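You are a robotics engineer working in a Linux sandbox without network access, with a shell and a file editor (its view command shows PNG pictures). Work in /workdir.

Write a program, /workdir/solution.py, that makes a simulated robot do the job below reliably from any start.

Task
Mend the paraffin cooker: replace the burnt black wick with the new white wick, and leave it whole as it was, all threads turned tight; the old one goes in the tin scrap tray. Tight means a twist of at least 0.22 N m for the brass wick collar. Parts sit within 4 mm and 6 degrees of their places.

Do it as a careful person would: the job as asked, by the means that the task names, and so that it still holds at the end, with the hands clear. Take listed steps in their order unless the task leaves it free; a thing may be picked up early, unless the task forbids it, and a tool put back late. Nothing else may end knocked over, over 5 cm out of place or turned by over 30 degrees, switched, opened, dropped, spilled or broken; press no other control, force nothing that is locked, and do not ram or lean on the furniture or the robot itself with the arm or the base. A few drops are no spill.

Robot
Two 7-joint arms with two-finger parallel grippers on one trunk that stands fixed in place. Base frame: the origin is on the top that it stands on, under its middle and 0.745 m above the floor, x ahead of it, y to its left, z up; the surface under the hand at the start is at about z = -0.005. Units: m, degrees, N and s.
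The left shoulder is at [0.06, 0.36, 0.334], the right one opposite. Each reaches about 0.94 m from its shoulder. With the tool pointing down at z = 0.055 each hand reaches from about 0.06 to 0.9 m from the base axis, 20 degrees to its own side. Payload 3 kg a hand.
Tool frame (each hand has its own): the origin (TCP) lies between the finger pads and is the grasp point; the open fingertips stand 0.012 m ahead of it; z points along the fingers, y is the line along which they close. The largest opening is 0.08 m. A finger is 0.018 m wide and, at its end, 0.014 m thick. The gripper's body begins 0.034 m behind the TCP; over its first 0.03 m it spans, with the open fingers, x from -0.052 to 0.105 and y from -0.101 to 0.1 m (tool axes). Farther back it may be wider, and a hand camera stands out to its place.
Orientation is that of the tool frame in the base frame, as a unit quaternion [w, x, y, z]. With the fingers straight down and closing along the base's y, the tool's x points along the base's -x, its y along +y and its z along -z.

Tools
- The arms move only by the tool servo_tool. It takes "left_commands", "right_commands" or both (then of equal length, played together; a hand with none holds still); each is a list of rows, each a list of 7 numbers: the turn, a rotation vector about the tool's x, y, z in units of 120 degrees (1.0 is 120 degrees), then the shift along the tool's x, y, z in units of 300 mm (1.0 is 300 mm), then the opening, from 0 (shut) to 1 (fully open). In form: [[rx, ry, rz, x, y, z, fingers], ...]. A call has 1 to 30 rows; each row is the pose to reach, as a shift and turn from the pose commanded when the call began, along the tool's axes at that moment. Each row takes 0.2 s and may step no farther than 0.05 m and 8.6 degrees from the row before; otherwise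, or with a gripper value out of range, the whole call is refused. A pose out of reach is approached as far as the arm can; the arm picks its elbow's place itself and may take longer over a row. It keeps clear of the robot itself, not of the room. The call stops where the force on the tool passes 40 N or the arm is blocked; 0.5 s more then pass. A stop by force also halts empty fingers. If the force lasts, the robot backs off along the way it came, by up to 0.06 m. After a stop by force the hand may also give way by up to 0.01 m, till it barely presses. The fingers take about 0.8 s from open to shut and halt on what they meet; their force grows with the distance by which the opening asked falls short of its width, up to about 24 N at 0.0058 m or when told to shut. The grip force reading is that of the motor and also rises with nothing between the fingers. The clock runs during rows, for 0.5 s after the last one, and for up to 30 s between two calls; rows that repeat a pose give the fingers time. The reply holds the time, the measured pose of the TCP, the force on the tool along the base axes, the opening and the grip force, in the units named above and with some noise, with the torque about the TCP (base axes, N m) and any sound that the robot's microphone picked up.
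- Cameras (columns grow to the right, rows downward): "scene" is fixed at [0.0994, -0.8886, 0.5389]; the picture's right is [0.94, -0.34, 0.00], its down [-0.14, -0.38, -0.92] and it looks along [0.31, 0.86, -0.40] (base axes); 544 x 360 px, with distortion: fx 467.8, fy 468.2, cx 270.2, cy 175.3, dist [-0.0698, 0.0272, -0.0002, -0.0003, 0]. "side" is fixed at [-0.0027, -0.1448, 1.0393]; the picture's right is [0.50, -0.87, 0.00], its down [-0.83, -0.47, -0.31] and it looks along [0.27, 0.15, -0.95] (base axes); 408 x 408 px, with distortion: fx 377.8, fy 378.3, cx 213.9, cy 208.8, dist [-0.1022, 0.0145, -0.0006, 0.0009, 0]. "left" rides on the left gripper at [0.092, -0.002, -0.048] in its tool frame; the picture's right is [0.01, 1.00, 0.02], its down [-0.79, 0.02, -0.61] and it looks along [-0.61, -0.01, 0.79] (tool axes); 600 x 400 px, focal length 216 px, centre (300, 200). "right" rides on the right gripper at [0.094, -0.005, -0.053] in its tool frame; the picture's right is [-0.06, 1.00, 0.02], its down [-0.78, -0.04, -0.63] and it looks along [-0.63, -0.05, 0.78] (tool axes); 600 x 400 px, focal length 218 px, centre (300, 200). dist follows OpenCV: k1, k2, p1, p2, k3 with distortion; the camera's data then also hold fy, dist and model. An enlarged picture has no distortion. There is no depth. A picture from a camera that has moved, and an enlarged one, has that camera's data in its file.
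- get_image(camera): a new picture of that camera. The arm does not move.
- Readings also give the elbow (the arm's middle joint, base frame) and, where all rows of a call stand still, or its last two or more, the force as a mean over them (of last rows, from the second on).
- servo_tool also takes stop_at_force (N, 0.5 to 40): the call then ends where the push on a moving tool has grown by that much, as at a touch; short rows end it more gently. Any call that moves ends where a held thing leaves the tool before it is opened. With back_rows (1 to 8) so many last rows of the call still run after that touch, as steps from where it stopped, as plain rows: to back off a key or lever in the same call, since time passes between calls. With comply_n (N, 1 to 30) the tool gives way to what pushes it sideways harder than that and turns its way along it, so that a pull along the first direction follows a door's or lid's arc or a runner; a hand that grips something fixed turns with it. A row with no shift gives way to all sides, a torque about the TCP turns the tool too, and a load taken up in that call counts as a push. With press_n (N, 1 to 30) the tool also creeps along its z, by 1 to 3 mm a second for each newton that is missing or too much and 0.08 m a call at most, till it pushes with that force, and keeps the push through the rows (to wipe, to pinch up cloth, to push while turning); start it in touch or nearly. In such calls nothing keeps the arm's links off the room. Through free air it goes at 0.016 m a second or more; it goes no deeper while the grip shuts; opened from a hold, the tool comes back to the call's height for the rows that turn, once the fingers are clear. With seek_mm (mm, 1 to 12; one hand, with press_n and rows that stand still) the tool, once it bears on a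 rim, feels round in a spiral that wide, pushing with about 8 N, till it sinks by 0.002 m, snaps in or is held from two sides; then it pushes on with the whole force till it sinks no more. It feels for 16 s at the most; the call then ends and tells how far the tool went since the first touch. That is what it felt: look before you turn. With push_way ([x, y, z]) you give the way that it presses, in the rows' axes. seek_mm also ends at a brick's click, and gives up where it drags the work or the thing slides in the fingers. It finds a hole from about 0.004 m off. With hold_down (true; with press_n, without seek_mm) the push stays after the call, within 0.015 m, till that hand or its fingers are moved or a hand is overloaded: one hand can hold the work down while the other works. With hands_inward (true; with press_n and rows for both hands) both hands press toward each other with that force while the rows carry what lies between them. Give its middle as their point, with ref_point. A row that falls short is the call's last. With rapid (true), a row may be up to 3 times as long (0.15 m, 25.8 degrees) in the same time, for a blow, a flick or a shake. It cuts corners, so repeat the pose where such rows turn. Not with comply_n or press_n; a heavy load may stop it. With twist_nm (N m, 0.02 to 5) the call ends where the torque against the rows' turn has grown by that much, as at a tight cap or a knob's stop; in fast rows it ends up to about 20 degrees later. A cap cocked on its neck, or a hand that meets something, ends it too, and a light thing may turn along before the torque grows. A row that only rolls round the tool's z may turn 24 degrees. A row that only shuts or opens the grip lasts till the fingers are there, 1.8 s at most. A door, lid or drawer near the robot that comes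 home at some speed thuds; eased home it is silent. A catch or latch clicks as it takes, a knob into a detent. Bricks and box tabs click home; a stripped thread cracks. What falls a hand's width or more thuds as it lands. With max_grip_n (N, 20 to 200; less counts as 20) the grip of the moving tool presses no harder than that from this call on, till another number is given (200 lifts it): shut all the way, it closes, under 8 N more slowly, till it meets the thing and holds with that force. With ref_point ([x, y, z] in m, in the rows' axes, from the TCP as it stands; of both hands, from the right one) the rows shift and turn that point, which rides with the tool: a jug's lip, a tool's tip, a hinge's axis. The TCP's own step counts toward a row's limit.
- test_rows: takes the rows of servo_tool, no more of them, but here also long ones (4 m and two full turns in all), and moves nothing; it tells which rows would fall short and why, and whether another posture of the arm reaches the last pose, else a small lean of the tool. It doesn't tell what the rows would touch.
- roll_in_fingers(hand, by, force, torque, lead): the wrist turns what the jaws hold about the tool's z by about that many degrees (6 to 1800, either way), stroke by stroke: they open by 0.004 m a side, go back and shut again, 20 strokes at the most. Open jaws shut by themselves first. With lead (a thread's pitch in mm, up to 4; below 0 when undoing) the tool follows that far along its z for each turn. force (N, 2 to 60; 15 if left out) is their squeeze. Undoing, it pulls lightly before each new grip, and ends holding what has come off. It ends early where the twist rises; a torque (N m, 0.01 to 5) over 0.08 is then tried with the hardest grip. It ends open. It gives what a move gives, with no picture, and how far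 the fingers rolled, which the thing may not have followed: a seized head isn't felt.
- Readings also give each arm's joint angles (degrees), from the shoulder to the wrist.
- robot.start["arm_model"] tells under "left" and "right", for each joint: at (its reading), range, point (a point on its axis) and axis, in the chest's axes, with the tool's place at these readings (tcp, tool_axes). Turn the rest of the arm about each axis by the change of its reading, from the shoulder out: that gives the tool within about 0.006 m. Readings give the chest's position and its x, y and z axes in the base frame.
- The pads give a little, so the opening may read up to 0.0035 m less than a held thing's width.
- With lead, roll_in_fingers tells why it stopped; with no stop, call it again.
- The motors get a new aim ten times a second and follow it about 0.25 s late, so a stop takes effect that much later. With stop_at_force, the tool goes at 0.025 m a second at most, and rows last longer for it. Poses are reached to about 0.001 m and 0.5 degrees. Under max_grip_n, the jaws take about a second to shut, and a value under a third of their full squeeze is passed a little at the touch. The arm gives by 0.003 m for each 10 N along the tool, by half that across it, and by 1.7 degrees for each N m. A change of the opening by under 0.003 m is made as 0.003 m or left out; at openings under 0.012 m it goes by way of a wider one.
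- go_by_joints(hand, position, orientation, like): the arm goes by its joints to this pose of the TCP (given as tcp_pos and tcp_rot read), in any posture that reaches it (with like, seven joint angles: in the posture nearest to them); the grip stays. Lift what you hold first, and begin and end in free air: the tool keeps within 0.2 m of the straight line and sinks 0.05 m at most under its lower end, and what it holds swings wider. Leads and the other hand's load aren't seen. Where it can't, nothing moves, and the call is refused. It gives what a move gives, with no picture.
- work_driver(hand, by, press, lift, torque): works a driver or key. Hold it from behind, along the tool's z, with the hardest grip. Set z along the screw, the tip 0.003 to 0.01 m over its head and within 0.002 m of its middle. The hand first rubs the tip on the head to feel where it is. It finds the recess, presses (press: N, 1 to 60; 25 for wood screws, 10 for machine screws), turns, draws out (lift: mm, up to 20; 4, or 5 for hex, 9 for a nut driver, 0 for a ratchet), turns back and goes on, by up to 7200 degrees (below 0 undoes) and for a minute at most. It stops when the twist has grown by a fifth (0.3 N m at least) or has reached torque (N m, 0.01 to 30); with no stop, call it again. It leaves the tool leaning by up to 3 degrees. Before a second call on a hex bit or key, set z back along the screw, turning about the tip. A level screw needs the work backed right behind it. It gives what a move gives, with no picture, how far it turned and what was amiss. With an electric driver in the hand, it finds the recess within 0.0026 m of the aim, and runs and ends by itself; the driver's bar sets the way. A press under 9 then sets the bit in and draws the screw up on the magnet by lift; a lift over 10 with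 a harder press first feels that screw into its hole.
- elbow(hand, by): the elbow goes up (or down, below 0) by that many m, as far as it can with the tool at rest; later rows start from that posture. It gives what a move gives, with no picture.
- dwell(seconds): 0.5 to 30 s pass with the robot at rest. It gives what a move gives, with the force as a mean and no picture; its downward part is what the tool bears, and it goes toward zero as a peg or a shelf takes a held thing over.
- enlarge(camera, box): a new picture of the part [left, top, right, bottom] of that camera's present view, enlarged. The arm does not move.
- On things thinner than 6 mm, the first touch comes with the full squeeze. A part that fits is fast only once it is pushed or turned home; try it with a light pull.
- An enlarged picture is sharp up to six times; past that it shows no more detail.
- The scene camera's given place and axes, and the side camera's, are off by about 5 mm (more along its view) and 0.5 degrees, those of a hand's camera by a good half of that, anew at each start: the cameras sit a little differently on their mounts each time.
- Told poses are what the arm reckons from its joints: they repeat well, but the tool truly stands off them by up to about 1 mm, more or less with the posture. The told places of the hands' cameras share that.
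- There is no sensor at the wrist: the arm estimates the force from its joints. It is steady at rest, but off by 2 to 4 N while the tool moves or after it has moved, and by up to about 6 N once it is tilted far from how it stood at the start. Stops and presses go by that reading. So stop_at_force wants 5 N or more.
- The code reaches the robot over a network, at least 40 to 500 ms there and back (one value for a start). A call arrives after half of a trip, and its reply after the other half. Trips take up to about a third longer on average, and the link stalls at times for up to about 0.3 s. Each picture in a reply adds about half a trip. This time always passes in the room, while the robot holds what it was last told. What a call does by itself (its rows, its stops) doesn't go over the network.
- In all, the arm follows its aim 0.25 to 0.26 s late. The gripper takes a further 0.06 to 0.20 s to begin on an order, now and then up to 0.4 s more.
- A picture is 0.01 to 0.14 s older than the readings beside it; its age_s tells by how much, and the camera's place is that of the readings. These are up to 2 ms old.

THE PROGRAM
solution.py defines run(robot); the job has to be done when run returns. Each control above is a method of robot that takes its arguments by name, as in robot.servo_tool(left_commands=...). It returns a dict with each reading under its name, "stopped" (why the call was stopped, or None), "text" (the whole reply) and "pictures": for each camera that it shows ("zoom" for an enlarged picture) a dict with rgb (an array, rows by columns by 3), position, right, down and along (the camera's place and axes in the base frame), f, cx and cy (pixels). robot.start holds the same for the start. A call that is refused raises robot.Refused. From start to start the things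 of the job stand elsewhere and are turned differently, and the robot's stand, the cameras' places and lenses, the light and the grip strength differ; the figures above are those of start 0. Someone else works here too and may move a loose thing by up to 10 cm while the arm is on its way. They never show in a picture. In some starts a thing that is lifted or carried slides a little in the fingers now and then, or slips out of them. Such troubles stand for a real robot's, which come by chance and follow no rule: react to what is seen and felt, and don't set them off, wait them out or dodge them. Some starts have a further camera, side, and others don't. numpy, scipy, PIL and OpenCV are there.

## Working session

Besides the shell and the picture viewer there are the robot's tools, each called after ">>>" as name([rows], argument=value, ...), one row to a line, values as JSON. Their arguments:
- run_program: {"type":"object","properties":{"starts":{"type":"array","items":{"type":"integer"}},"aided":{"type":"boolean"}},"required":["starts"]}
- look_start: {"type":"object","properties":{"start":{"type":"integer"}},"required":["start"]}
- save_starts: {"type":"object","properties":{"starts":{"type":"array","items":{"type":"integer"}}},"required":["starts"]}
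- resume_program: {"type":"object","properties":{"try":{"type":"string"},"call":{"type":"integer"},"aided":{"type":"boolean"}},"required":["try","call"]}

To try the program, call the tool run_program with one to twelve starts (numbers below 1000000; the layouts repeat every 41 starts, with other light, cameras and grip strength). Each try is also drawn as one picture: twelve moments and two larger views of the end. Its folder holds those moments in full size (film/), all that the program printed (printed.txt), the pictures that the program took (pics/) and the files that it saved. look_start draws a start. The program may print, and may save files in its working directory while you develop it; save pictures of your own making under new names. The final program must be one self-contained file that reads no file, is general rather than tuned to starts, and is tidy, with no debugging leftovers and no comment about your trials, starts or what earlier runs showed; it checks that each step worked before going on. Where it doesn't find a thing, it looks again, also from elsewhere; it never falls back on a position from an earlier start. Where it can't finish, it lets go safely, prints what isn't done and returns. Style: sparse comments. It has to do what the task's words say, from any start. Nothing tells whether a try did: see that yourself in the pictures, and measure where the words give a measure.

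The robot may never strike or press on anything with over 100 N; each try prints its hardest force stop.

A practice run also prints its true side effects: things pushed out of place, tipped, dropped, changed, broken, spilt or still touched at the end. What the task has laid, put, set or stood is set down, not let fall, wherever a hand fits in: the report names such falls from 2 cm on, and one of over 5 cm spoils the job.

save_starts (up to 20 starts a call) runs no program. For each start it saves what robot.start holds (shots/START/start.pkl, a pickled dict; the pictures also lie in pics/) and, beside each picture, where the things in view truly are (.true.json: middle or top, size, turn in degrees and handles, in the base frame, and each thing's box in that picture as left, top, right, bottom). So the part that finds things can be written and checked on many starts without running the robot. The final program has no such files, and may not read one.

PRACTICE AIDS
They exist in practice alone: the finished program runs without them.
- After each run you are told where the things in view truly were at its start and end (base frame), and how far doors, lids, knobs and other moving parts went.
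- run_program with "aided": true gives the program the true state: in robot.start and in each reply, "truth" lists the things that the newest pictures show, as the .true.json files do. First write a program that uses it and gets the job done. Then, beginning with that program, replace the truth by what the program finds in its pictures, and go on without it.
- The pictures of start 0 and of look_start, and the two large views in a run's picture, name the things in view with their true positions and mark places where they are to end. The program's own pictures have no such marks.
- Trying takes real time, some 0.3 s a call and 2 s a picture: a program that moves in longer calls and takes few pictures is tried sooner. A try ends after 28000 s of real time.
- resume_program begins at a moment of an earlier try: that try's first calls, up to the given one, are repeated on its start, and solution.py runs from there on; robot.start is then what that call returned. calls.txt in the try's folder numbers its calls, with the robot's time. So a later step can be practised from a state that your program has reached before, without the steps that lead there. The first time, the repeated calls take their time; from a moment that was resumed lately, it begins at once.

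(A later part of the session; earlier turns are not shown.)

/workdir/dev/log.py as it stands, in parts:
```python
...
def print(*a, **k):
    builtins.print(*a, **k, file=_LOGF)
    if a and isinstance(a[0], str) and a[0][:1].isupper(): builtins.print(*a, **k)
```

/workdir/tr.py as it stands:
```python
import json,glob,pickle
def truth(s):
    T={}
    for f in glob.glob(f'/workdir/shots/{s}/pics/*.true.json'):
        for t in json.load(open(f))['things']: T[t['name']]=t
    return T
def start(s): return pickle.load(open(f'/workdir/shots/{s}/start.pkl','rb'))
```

```bash
cd /workdir/dev && export OMP_NUM_THREADS=1 OPENBLAS_NUM_THREADS=1 && python3 lay.py | cut -c1-200 | tail -12; python3 -c "
import sys; sys.path.insert(0,'/workdir')
from tr import *
import json
print(json.dumps(truth(15),indent=0)[:2500].replace('\n',' '))
print(start(0)['arm_model'])
"
```

```text
29 [(0.57, 0.36), (0.4, 0.36), (0.2, 0.56)] [0.109, 0.085] 36.0 [0.434, 0.199, 0.274]
30 [(0.53, 0.28), (0.35, 0.44), (0.28, 0.57)] [0.107, 0.088] -175.0 [0.408, 0.187, 0.258]
31 [(0.6, 0.33), (0.37, 0.43), (0.35, 0.63)] [0.11, 0.089] -27.0 [0.453, 0.208, 0.286]
32 [(0.53, 0.3), (0.23, 0.58), (0.41, 0.56)] [0.114, 0.095, 0.024] 149.0 [0.389, 0.179, 0.246]
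33 [(0.57, 0.32), (0.34, 0.46), (0.29, 0.67)] [0.106, 0.089] -111.0 [0.431, 0.198, 0.273]
34 [(0.6, 0.3), (0.35, 0.4), (0.34, 0.64)] [0.114, 0.099, 0.024] -66.0 [0.451, 0.207, 0.285]
35 [(0.58, 0.24), (0.42, 0.37), (0.2, 0.53)] [0.105, 0.086] -123.0 [0.433, 0.199, 0.274]
36 [(0.48, 0.31), (0.25, 0.65), (0.15, 0.62)] [0.105, 0.089] -161.0 [0.388, 0.178, 0.245]
37 [(0.62, 0.29), (0.41, 0.45), (0.36, 0.61)] [0.11, 0.088] 161.0 [0.395, 0.181, 0.249]
38 [(0.57, 0.25), (0.38, 0.5), (0.27, 0.66)] [0.108, 0.085] -72.0 [0.453, 0.208, 0.286]
39 [(0.58, 0.26), (0.28, 0.49), (0.25, 0.64)] [0.105, 0.086] -75.0 [0.434, 0.199, 0.274]
{'left': {'at': [32.37, -6.48, 3.07, 120.77, 0.38, 65.67, 35.25], 'range': [[-164.0, 164.0], [-99.0, 99.0], [-164.0, 164.0], [6.0, 174.0], [-164.0, 164.0], [-33.0, 179.0], [-209.0, 119.0]], 'point': [
{ "green paraffin cooker tank": { "name": "green paraffin cooker tank", "centre": [ 0.396, -0.217, 0.04 ], "size": [ 0.196, 0.196, 0.088 ], "yaw": -131.0, "tilt": 0, "foot_top_z": [ -0.004, 0.083 ], "box": [ 38, 0, 205, 75 ] }, "new white wick": { "name": "new white wick", "centre": [ 0.332, -0.001, 0.011 ], "size": [ 0.046, 0.046, 0.03 ], "yaw": -94.0, "tilt": 0, "foot_top_z": [ -0.004, 0.026 ] }, "flanged outer sleeve": { "name": "flanged outer sleeve", "centre": [ 0.396, -0.217, 0.101 ], "size": [ 0.08, 0.08, 0.069 ], "yaw": -131.0, "tilt": 0, "foot_top_z": [ 0.066, 0.135 ], "box": [ 85, 0, 127, 21 ] }, "orange burner casing": { "name": "orange burner casing", "centre": [ 0.396, -0.217, 0.102 ], "size": [ 0.126, 0.074, 0.065 ], "yaw": -131.0, "tilt": 0, "foot_top_z": [ 0.069, 0.134 ], "box": [ 27, 0, 121, 18 ] }, "flame spreader": { "name": "flame spreader", "centre": [ 0.396, -0.217, 0.142 ], "size": [ 0.054, 0.054, 0.024 ], "yaw": -131.0, "tilt": 0, "foot_top_z":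 [ 0.13, 0.154 ] }, "black pot stand": { "name": "black pot stand", "centre": [ 0.396, -0.217, 0.109 ], "size": [ 0.183, 0.183, 0.132 ], "yaw": -131.0, "tilt": 0, "foot_top_z": [ 0.043, 0.175 ], "box": [ 0, 0, 180, 68 ] }, "brass wick collar": { "name": "brass wick collar", "centre": [ 0.396, -0.217, 0.056 ], "size": [ 0.054, 0.054, 0.02 ], "yaw": -131.0, "tilt": 0, "foot_top_z": [ 0.047, 0.066 ] }, "tin scrap tray": { "name": "tin scrap tray", "centre": [ 0.329, 0.154, 0.008 ], "size": [ 0.12, 0.095, 0.025 ], "yaw": -68.0, "tilt": 0, "foot_top_z": [ -0.004, 0.021 ] }, "paraffin cooker leaflet": { "name": "paraffin cooker leaflet", "centre": [ 0.654, -0.105, 0.123 ], "size": [ 0.402, 0.184, 0.254 ], "yaw": -91.0, "tilt": 0, "foot_top_z": [ -0.004, 0.25 ], "box": [ 0, 114, 355, 332 ] } }
{'left': {'at': [32.37, -6.48, 3.07, 120.77, 0.38, 65.67, 35.25], 'range': [[-164.0, 164.0], [-99.0, 99.0], [-164.0, 164.0], [6.0, 174.0], [-164.0, 164.0], [-33.0, 179.0], [-209.0, 119.0]], 'point': [[0.06, 0.36, 0.0], [0.06, 0.36, 0.0], [0.0299, 0.3791, 0.314], [0.0967, 0.3315, 0.3233], [0.4098, 0.1095, 0.2405], [0.4098, 0.1095, 0.2405], [0.4817, 0.0586, 0.1335]], 'axis': [[0.0, 0.0, -1.0], [0.5354, 0.8446, 0.0], [0.0953, -0.0604, -0.9936], [0.5795, 0.815, 0.006], [-0.7442, 0.5261, 0.4116], [0.5773, 0.8166, 0.0], [-0.0003, 0.0003, 1.0]], 'slides': [False, False, False, False, False, False, False], 'tcp': [0.4818, 0.0586, 0.0335], 'tool_axes': [[-1.0, 0.0002, -0.0003], [0.0002, 1.0, -0.0003], [0.0003, -0.0003, -1.0]]}, 'right': {'at': [-6.27, -27.66, 0.56, 143.77, 0.28, 63.88, -5.86], 'range': [[-164.0, 164.0], [-99.0, 99.0], [-164.0, 164.0], [6.0, 174.0], [-164.0, 164.0], [-33.0, 179.0], [-209.0, 119.0]], 'point': [[0.06, -0.36, 0.0], [0.06, -0.36, 0.0], [-0.0858, -0.344, 0.2799], [-0.0131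, -0.3512, 0.3182], [0.366, -0.39, 0.2233], [0.366, -0.39, 0.2233], [0.4536, -0.399, 0.1163]], 'axis': [[0.0, 0.0, 1.0], [0.1093, 0.994, 0.0], [-0.4615, 0.0507, 0.8857], [0.1007, 0.9949, -0.0045], [0.8932, -0.0924, -0.4401], [0.1028, 0.9947, -0.0001], [0.0001, -0.0002, -1.0]], 'slides': [False, False, False, False, False, False, False], 'tcp': [0.4536, -0.399, 0.0163], 'tool_axes': [[-1.0, 0.0007, -0.0001], [0.0007, 1.0, -0.0002], [0.0001, -0.0002, -1.0]]}}
```

View /workdir/v/a.png

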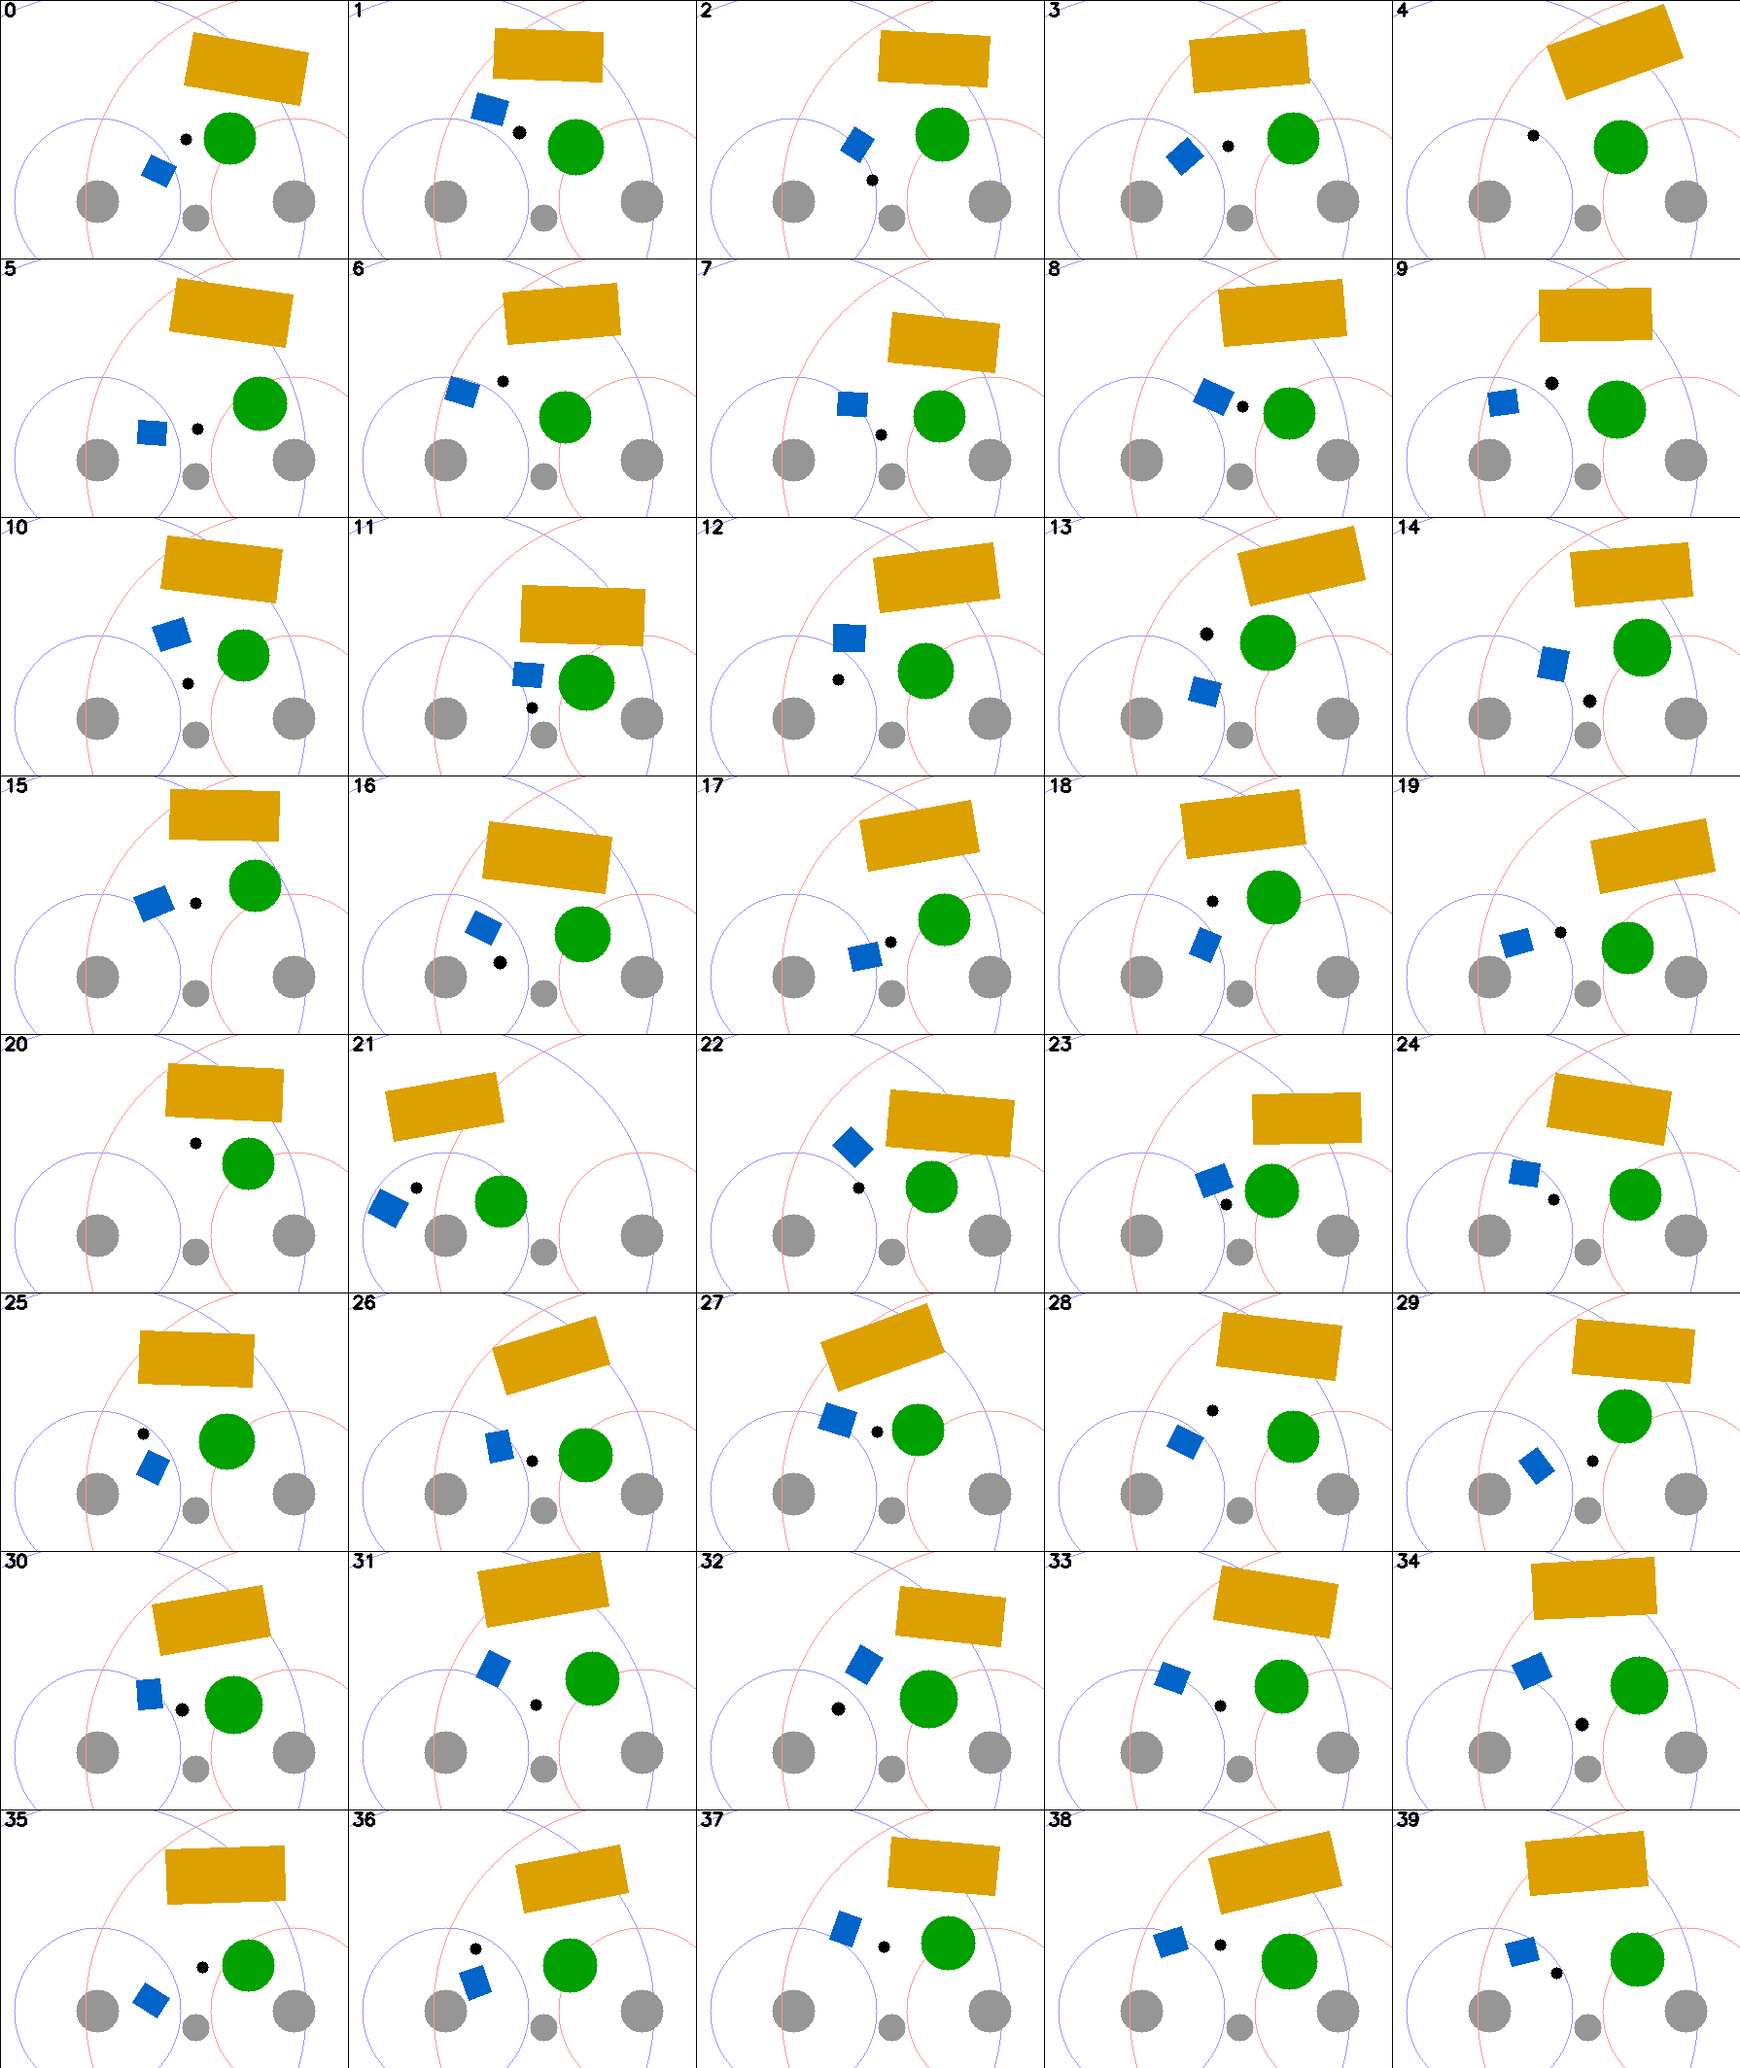

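```bash
cd /workdir && cut -c1-190 runs/011_start15/printed.txt | head -64; echo; cut -c1-260 runs/010_start15/printed.txt | head -40
```

```text
roll -100 [ 0.397  -0.2174  0.0614] yaw 119.7 tank [0.395, -0.224] -127.0 rel 0.0 T 0.06 [0.08, 0.08, 0.08, 0.08] Fz 1.5 None None
roll 3 [ 0.397  -0.2174  0.0614] yaw 117.0 tank [0.395, -0.224] -127.0 rel 0.0 T 0.16 [0.16, 0.16, 0.16, 0.16] Fz 0.9 None None
roll 3 [ 0.397  -0.2174  0.0613] yaw 114.2 tank [0.395, -0.224] -127.0 rel 0.0 T -0.05 [-0.05, -0.06, -0.05, -0.05] Fz 1.4 None None
grip [ 0.3965 -0.2177  0.0612] yaw 114.1 tank [0.399, -0.222] -127.0 rel 0.0 T 0.04 [0.03, 0.03, 0.06, 0.05] Fz 1.3 None None
roll -30 [ 0.3963 -0.218   0.0614] yaw 143.8 tank [0.401, -0.221] -127.0 rel 30.0 T 0.0 [-0.04, -0.04, -0.04, -0.04] Fz 0.4 None None
roll 0 [ 0.3965 -0.218   0.0612] yaw 143.6 tank [0.401, -0.221] -127.0 rel 30.0 T -0.08 [-0.08, -0.09, -0.09, -0.08] Fz 16.1 None None
roll 8 [ 0.3971 -0.2175  0.061 ] yaw 136.2 tank [0.401, -0.221] -127.0 rel 23.0 T 0.08 [0.09, 0.12, 0.11, 0.11] Fz 15.4 None None
roll 8 [ 0.3978 -0.217   0.0607] yaw 127.9 tank [0.401, -0.221] -127.0 rel 15.0 T 0.04 [-0.01, -0.01, 0.03, -0.01] Fz 13.6 None None
roll 8 [ 0.3982 -0.2167  0.0606] yaw 120.0 tank [0.401, -0.221] -127.0 rel 7.0 T -0.01 [-0.06, -0.01, -0.01, -0.03] Fz 14.6 None None
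roll 3 [ 0.3984 -0.2165  0.0605] yaw 117.3 tank [0.401, -0.221] -127.0 rel 5.0 T 0.12 [0.06, 0.03, 0.08, 0.07] Fz 14.2 None None
roll 3 [ 0.3987 -0.2164  0.0605] yaw 114.2 tank [0.401, -0.221] -127.0 rel 2.0 T -0.11 [-0.14, -0.06, -0.13, -0.15] Fz 14.2 None None
roll 3 [ 0.3989 -0.2164  0.0605] yaw 110.9 tank [0.401, -0.221] -127.0 rel -1.0 T 0.08 [0.09, 0.03, 0.02, 0.03] Fz 15.8 None None
roll 3 [ 0.3991 -0.2164  0.0605] yaw 108.3 tank [0.401, -0.221] -127.0 rel -4.0 T 0.17 [0.14, 0.17, 0.06, 0.19] Fz 14.3 None None
roll 3 [ 0.3993 -0.2163  0.0605] yaw 105.1 tank [0.401, -0.221] -127.0 rel -7.0 T 0.25 [0.23, 0.11, 0.21, 0.26] Fz 14.6 None None
roll 3 [ 0.3994 -0.2163  0.0605] yaw 102.4 tank [0.401, -0.221] -127.0 rel -10.0 T 0.4 [0.4, 0.4, 0.28, 0.17] Fz 14.6 None None
roll 3 [ 0.3998 -0.2165  0.0607] yaw 99.4 tank [0.401, -0.221] -127.0 rel -12.0 T 0.39 [0.23, 0.23, 0.27, 0.17] Fz 15.2 None None
roll 3 [ 0.3995 -0.2171  0.0606] yaw 96.3 tank [0.401, -0.221] -127.0 rel -14.0 T 0.34 [0.07, 0.25, 0.25, 0.05] Fz 15.4 None None
roll 3 [ 0.3986 -0.2171  0.0607] yaw 93.4 tank [0.399, -0.221] -128.0 rel -15.0 T 0.25 [-0.03, 0.15, 0.03, -0.14] Fz 14.6 None None
roll -3 [ 0.3984 -0.2172  0.0607] yaw 95.9 tank [0.399, -0.221] -128.0 rel -13.0 T -0.32 [-0.4, 0.08, -0.12, -0.18] Fz 14.0 None None
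roll -3 [ 0.3981 -0.2172  0.0607] yaw 98.9 tank [0.399, -0.221] -128.0 rel -10.0 T -0.36 [0.14, -0.34, -0.04, 0.31] Fz 15.9 None None
roll -3 [ 0.3977 -0.2171  0.0606] yaw 102.0 tank [0.399, -0.221] -128.0 rel -7.0 T -0.27 [0.01, 0.15, 0.01, -0.19] Fz 15.5 None None
roll -3 [ 0.3975 -0.2171  0.0606] yaw 105.0 tank [0.399, -0.221] -128.0 rel -4.0 T -0.08 [0.27, 0.07, -0.11, 0.22] Fz 16.3 None None
roll -3 [ 0.3973 -0.2172  0.0606] yaw 107.8 tank [0.399, -0.221] -128.0 rel -1.0 T -0.04 [-0.13, -0.1, -0.12, -0.1] Fz 16.7 None None
roll -3 [ 0.3972 -0.2176  0.0607] yaw 111.0 tank [0.399, -0.221] -128.0 rel 2.0 T 0.03 [-0.04, 0.0, -0.03, 0.2] Fz 13.8 None None
roll -3 [ 0.397  -0.2177  0.0607] yaw 114.1 tank [0.399, -0.221] -128.0 rel 5.0 T -0.23 [-0.24, -0.09, -0.07, -0.08] Fz 14.4 None None
roll -3 [ 0.3968 -0.2178  0.0607] yaw 117.1 tank [0.399, -0.221] -128.0 rel 8.0 T 0.03 [0.12, 0.1, 0.11, 0.13] Fz 15.2 None None
roll -3 [ 0.3967 -0.2179  0.0607] yaw 120.0 tank [0.399, -0.221] -128.0 rel 11.0 T -0.02 [0.07, -0.01, 0.07, -0.01] Fz 15.9 None None
roll 4 [ 0.3971 -0.2178  0.0607] yaw 116.2 tank [0.399, -0.221] -128.0 rel 7.0 T -0.06 [-0.18, -0.18, -0.04, -0.04] Fz 23.8 None None
roll 4 [ 0.3974 -0.2176  0.0607] yaw 111.8 tank [0.4, -0.221] -128.0 rel 3.0 T -0.12 [-0.11, -0.12, -0.01, 0.09] Fz 24.4 None None
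roll 4 [ 0.3978 -0.2174  0.0608] yaw 108.2 tank [0.4, -0.221] -128.0 rel -1.0 T -0.03 [0.1, -0.1, -0.13, 0.04] Fz 25.2 None None
roll 4 [ 0.3981 -0.2173  0.0607] yaw 103.9 tank [0.4, -0.221] -128.0 rel -5.0 T -0.07 [-0.08, 0.18, 0.1, -0.11] Fz 24.9 None None
roll 4 [ 0.3986 -0.2171  0.0605] yaw 100.1 tank [0.4, -0.221] -128.0 rel -9.0 T 0.23 [-0.03, 0.04, 0.31, -0.07] Fz 24.2 None None
roll 4 [ 0.3988 -0.217   0.0605] yaw 96.5 tank [0.4, -0.221] -128.0 rel -13.0 T 0.46 [0.14, 0.22, 0.33, 0.09] Fz 25.1 None None
roll 4 [ 0.3989 -0.2171  0.0605] yaw 92.8 tank [0.4, -0.221] -128.0 rel -16.0 T 0.75 [0.17, 0.3, 0.47, -0.03] Fz 27.2 None None
roll 4 [ 0.3991 -0.2172  0.0605] yaw 88.8 tank [0.399, -0.221] -128.0 rel -20.0 T 0.84 [0.96, 0.62, 0.78, 0.44] Fz 25.1 None None
roll 4 [ 0.3991 -0.2174  0.0605] yaw 85.1 tank [0.399, -0.221] -128.0 rel -22.0 T 1.22 [1.11, 0.76, 0.36, 0.75] Fz 27.1 None None
roll 4 [ 0.3985 -0.2175  0.0605] yaw 80.9 tank [0.398, -0.221] -129.0 rel -25.0 T 1.37 [0.77, 0.98, 1.16, 0.86] Fz 26.4 None None
roll 4 [ 0.3985 -0.2172  0.0604] yaw 77.0 tank [0.398, -0.221] -133.0 rel -24.0 T 1.08 [0.13, 0.78, 0.11, -0.03] Fz 22.2 None None
roll 4 [ 0.3991 -0.217   0.0605] yaw 73.2 tank [0.398, -0.221] -136.0 rel -25.0 T 1.03 [0.53, -0.07, 1.11, 0.43] Fz 23.5 None None
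roll 4 [ 0.3988 -0.2168  0.0604] yaw 69.1 tank [0.397, -0.221] -138.0 rel -26.0 T 0.36 [0.49, 1.12, -0.13, 0.0] Fz 25.0 None None
roll 4 [ 0.3984 -0.2166  0.0604] yaw 64.9 tank [0.396, -0.221] -142.0 rel -26.0 T 0.46 [0.04, 1.12, 0.42, 0.95] Fz 25.3 None None
roll 4 [ 0.3987 -0.2169  0.0604] yaw 60.9 tank [0.396, -0.221] -145.0 rel -26.0 T 0.93 [0.93, 0.26, 0.12, 0.21] Fz 24.6 None None
roll 4 [ 0.3986 -0.2169  0.0605] yaw 57.3 tank [0.396, -0.221] -147.0 rel -27.0 T 1.03 [1.14, 0.55, 1.16, 1.19] Fz 24.8 None None
roll 4 [ 0.3988 -0.2172  0.0603] yaw 53.4 tank [0.395, -0.222] -150.0 rel -27.0 T 0.77 [0.87, 0.66, 1.08, 0.86] Fz 24.4 None None
roll 4 [ 0.3987 -0.2169  0.0602] yaw 48.9 tank [0.394, -0.222] -153.0 rel -27.0 T 0.76 [0.43, 0.45, 0.61, 0.72] Fz 24.1 None None
roll 4 [ 0.4001 -0.2162  0.0595] yaw 45.0 tank [0.394, -0.222] -153.0 rel -28.0 T 0.64 [0.59, 0.63, 0.6, 0.59] Fz 26.1 None None
roll 4 [ 0.4    -0.2167  0.0564] yaw 40.2 tank [0.391, -0.224] -154.0 rel -28.0 T 0.3 [0.24, 0.01, 0.45, 0.3] Fz 26.3 None None
roll 4 [ 0.3996 -0.2163  0.0564] yaw 36.6 tank [0.389, -0.224] -155.0 rel -28.0 T 0.25 [0.09, 0.29, 0.52, 0.17] Fz 23.8 None None
roll 4 [ 0.3986 -0.2175  0.0565] yaw 33.8 tank [0.388, -0.224] -157.0 rel -28.0 T 1.08 [1.15, 1.17, 1.05, 1.19] Fz 24.4 None None
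roll 4 [ 0.4011 -0.2169  0.0565] yaw 28.0 tank [0.386, -0.224] -158.0 rel -29.0 T 0.09 [0.08, 0.05, 0.09, 0.08] Fz 26.5 None None
roll 4 [ 0.4002 -0.2169  0.0565] yaw 24.2 tank [0.383, -0.224] -160.0 rel -28.0 T 0.36 [0.4, 0.42, 0.37, 0.45] Fz 26.2 None None
roll 4 [ 0.4001 -0.2173  0.0565] yaw 20.6 tank [0.381, -0.224] -161.0 rel -28.0 T 0.21 [0.2, 0.25, 0.25, 0.16] Fz 25.6 None None
roll 4 [ 0.4005 -0.2178  0.0569] yaw 16.4 tank [0.366, -0.226] -162.0 rel -28.0 T 0.03 [0.1, 0.11, 0.09, 0.1] Fz -1.0 stopped in row 4 (right hand): the force on the tool passed its limit at

     [('r tank', [0.396, -0.217, 0.04], -131.0, 0), ('collar', [0.396, -0.217, 0.056], -131.0, 0)]
roll 90 t=243.2 [ 0.397  -0.2172  0.0611] yaw -69.9 F [-0.2, 1.6, 1.1] T [-0.15, -0.12, 0.02] w 0.0801 0.1 stop None {}
     ["right joints allow a turn about the tool's z of: [50.0, -250.0]"]
 t=244.8 [ 0.3966 -0.2174  0.061 ] yaw -69.9 F [0.0, 2.0, 0.9] T [-0.31, 0.02, -0.01] w 0.0532 35.3 stop None {}
roll -4 t=246.4 [ 0.3966 -0.2174  0.061 ] yaw -66.3 F [0.1, 2.1, 0.4] T [-0.15, -0.02, -0.06] w 0.0528 34.7 stop None {}
     ["right joints allow a turn about the tool's z of: [50.0, -290.0]"]
     [('r tank', [0.397, -0.216, 0.04], -131.0, 0), ('collar', [0.397, -0.216, 0.056], -128.0, 0)]
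roll -4 t=248.1 [ 0.3966 -0.2174  0.061 ] yaw -62.1 F [-0.7, 1.7, -0.2] T [-0.14, -0.06, -0.02] w 0.0528 34.6 stop None {}
     ["right joints allow a turn about the tool's z of: [60.0, -280.0]"]
     [('r tank', [0.397, -0.216, 0.04], -131.0, 0), ('collar', [0.397, -0.216, 0.056], -124.0, 0)]
roll -4 t=249.8 [ 0.3966 -0.2174  0.061 ] yaw -58.2 F [0.4, 2.4, -1.2] T [-0.29, -0.08, -0.12] w 0.0528 34.9 stop None {}
     ["right joints allow a turn about the tool's z of: [60.0, -280.0]"]
     [('r tank', [0.397, -0.216, 0.04], -131.0, 0), ('collar', [0.397, -0.216, 0.056], -120.0, 0)]
roll -4 t=251.5 [ 0.3967 -0.2173  0.0611] yaw -54.1 F [-0.1, 1.8, -0.5] T [-0.22, -0.06, -0.07] w 0.0528 34.5 stop None {}
     ["right joints allow a turn about the tool's z of: [60.0, -270.0]"]
     [('r tank', [0.397, -0.216, 0.04], -131.0, 0), ('collar', [0.397, -0.216, 0.056], -115.0, 0)]
roll -250 t=254.8 [ 0.3965 -0.2171  0.0617] yaw -163.9 F [-2.0, 2.3, 0.2] T [-0.17, -0.27, 0.03] w 0.0528 34.6 stop None {}
     ["right joints allow a turn about the tool's z of: [340.0, -20.0]"]
     [('r tank', [0.397, -0.217, 0.04], -131.0, 0), ('collar', [0.397, -0.217, 0.057], 136.0, 0)]
roll 200 t=257.5 [ 0.3965 -0.2173  0.0611] yaw -4.2 F [0.0, 0.7, 0.8] T [0.16, -0.05, -0.04] w 0.0528 33.6 stop None {}
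     ["right joints allow a turn about the tool's z of: [140.0, -220.0]"]
     [('r tank', [0.397, -0.217, 0.04], -131.0, 0), ('collar', [0.397, -0.217, 0.057], -64.0, 0)]
roll 7 t=259.2 [ 0.3966 -0.2173  0.0611] yaw -10.8 F [0.5, 1.8, 0.1] T [-0.14, -0.01, 0.13] w 0.0528 34.3 stop None {}
     ["right joints allow a turn about the tool's z of: [130.0, -230.0]"]
     [('r tank', [0.397, -0.217, 0.04], -131.0, 0), ('collar', [0.397, -0.217, 0.057], -70.0, 0)]
roll 7 t=260.9 [ 0.3966 -0.2173  0.061 ] yaw -17.7 F [1.1, 2.2, 1.5] T [-0.25, 0.11, -0.02] w 0.0528 34.4 stop None {}
     ["right joints allow a turn about the tool's z of: [130.0, -240.0]"]
     [('r tank', [0.397, -0.217, 0.04], -131.0, 0), ('collar', [0.397, -0.217, 0.057], -77.0, 0)]
roll 7 t=262.6 [ 0.3966 -0.2174  0.061 ] yaw -25.0 F [1.1, 1.3, 1.9] T [-0.1, 0.04, 0.06] w 0.0528 34.1 stop None {}
     ["right joints allow a turn about the tool's z of: [120.0, -250.0]"]
     [('r tank', [0.397, -0.217, 0.04], -131.0, 0), ('collar', [0.397, -0.217, 0.057], -84.0, 0)]
roll 7 t=264.2 [ 0.3966 -0.2174  0.061 ] yaw -31.8 F [1.0, 0.7, -0.1] T [0.18, 0.03, 0.09] w 0.0528 35.0 stop None {}
     ["right joints allow a turn about the tool's z of: [110.0, -250.0]"]
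     [('r tank', [0.397, -0.217, 0.04], -131.0, 0), ('collar', [0.397, -0.217, 0.056], -91.0, 0)]
roll 7 t=265.9 [ 0.3965 -0.2173  0.061 ] yaw -39.0 F [0.7, 0.0, 1.0] T [-0.05, 0.11, 0.01] w 0.0528 34.3 stop None {}
     ["right joints allow a turn about the tool's z of: [110.0, -260.0]"]
     [('r tank', [0.397, -0.217, 0.04], -131.0, 0), ('collar', [0.397, -0.217, 0.056], -98.0, 0)]
roll 7 t=267.6 [ 0.3965 -0.2173  0.0609] yaw -45.8 F [1.0, 1.2, -0.3] T [-0.29, 0.04, 0.13] w 0.0528 33.9 stop None {}
     ["right joints allow a turn about the tool's z of: [100.0, -270.0]"]
     [('r tank', [0.397, -0.217, 0.04], -131.0, 0), ('collar', [0.397, -0.217, 0.056], -105.0, 0)]
```

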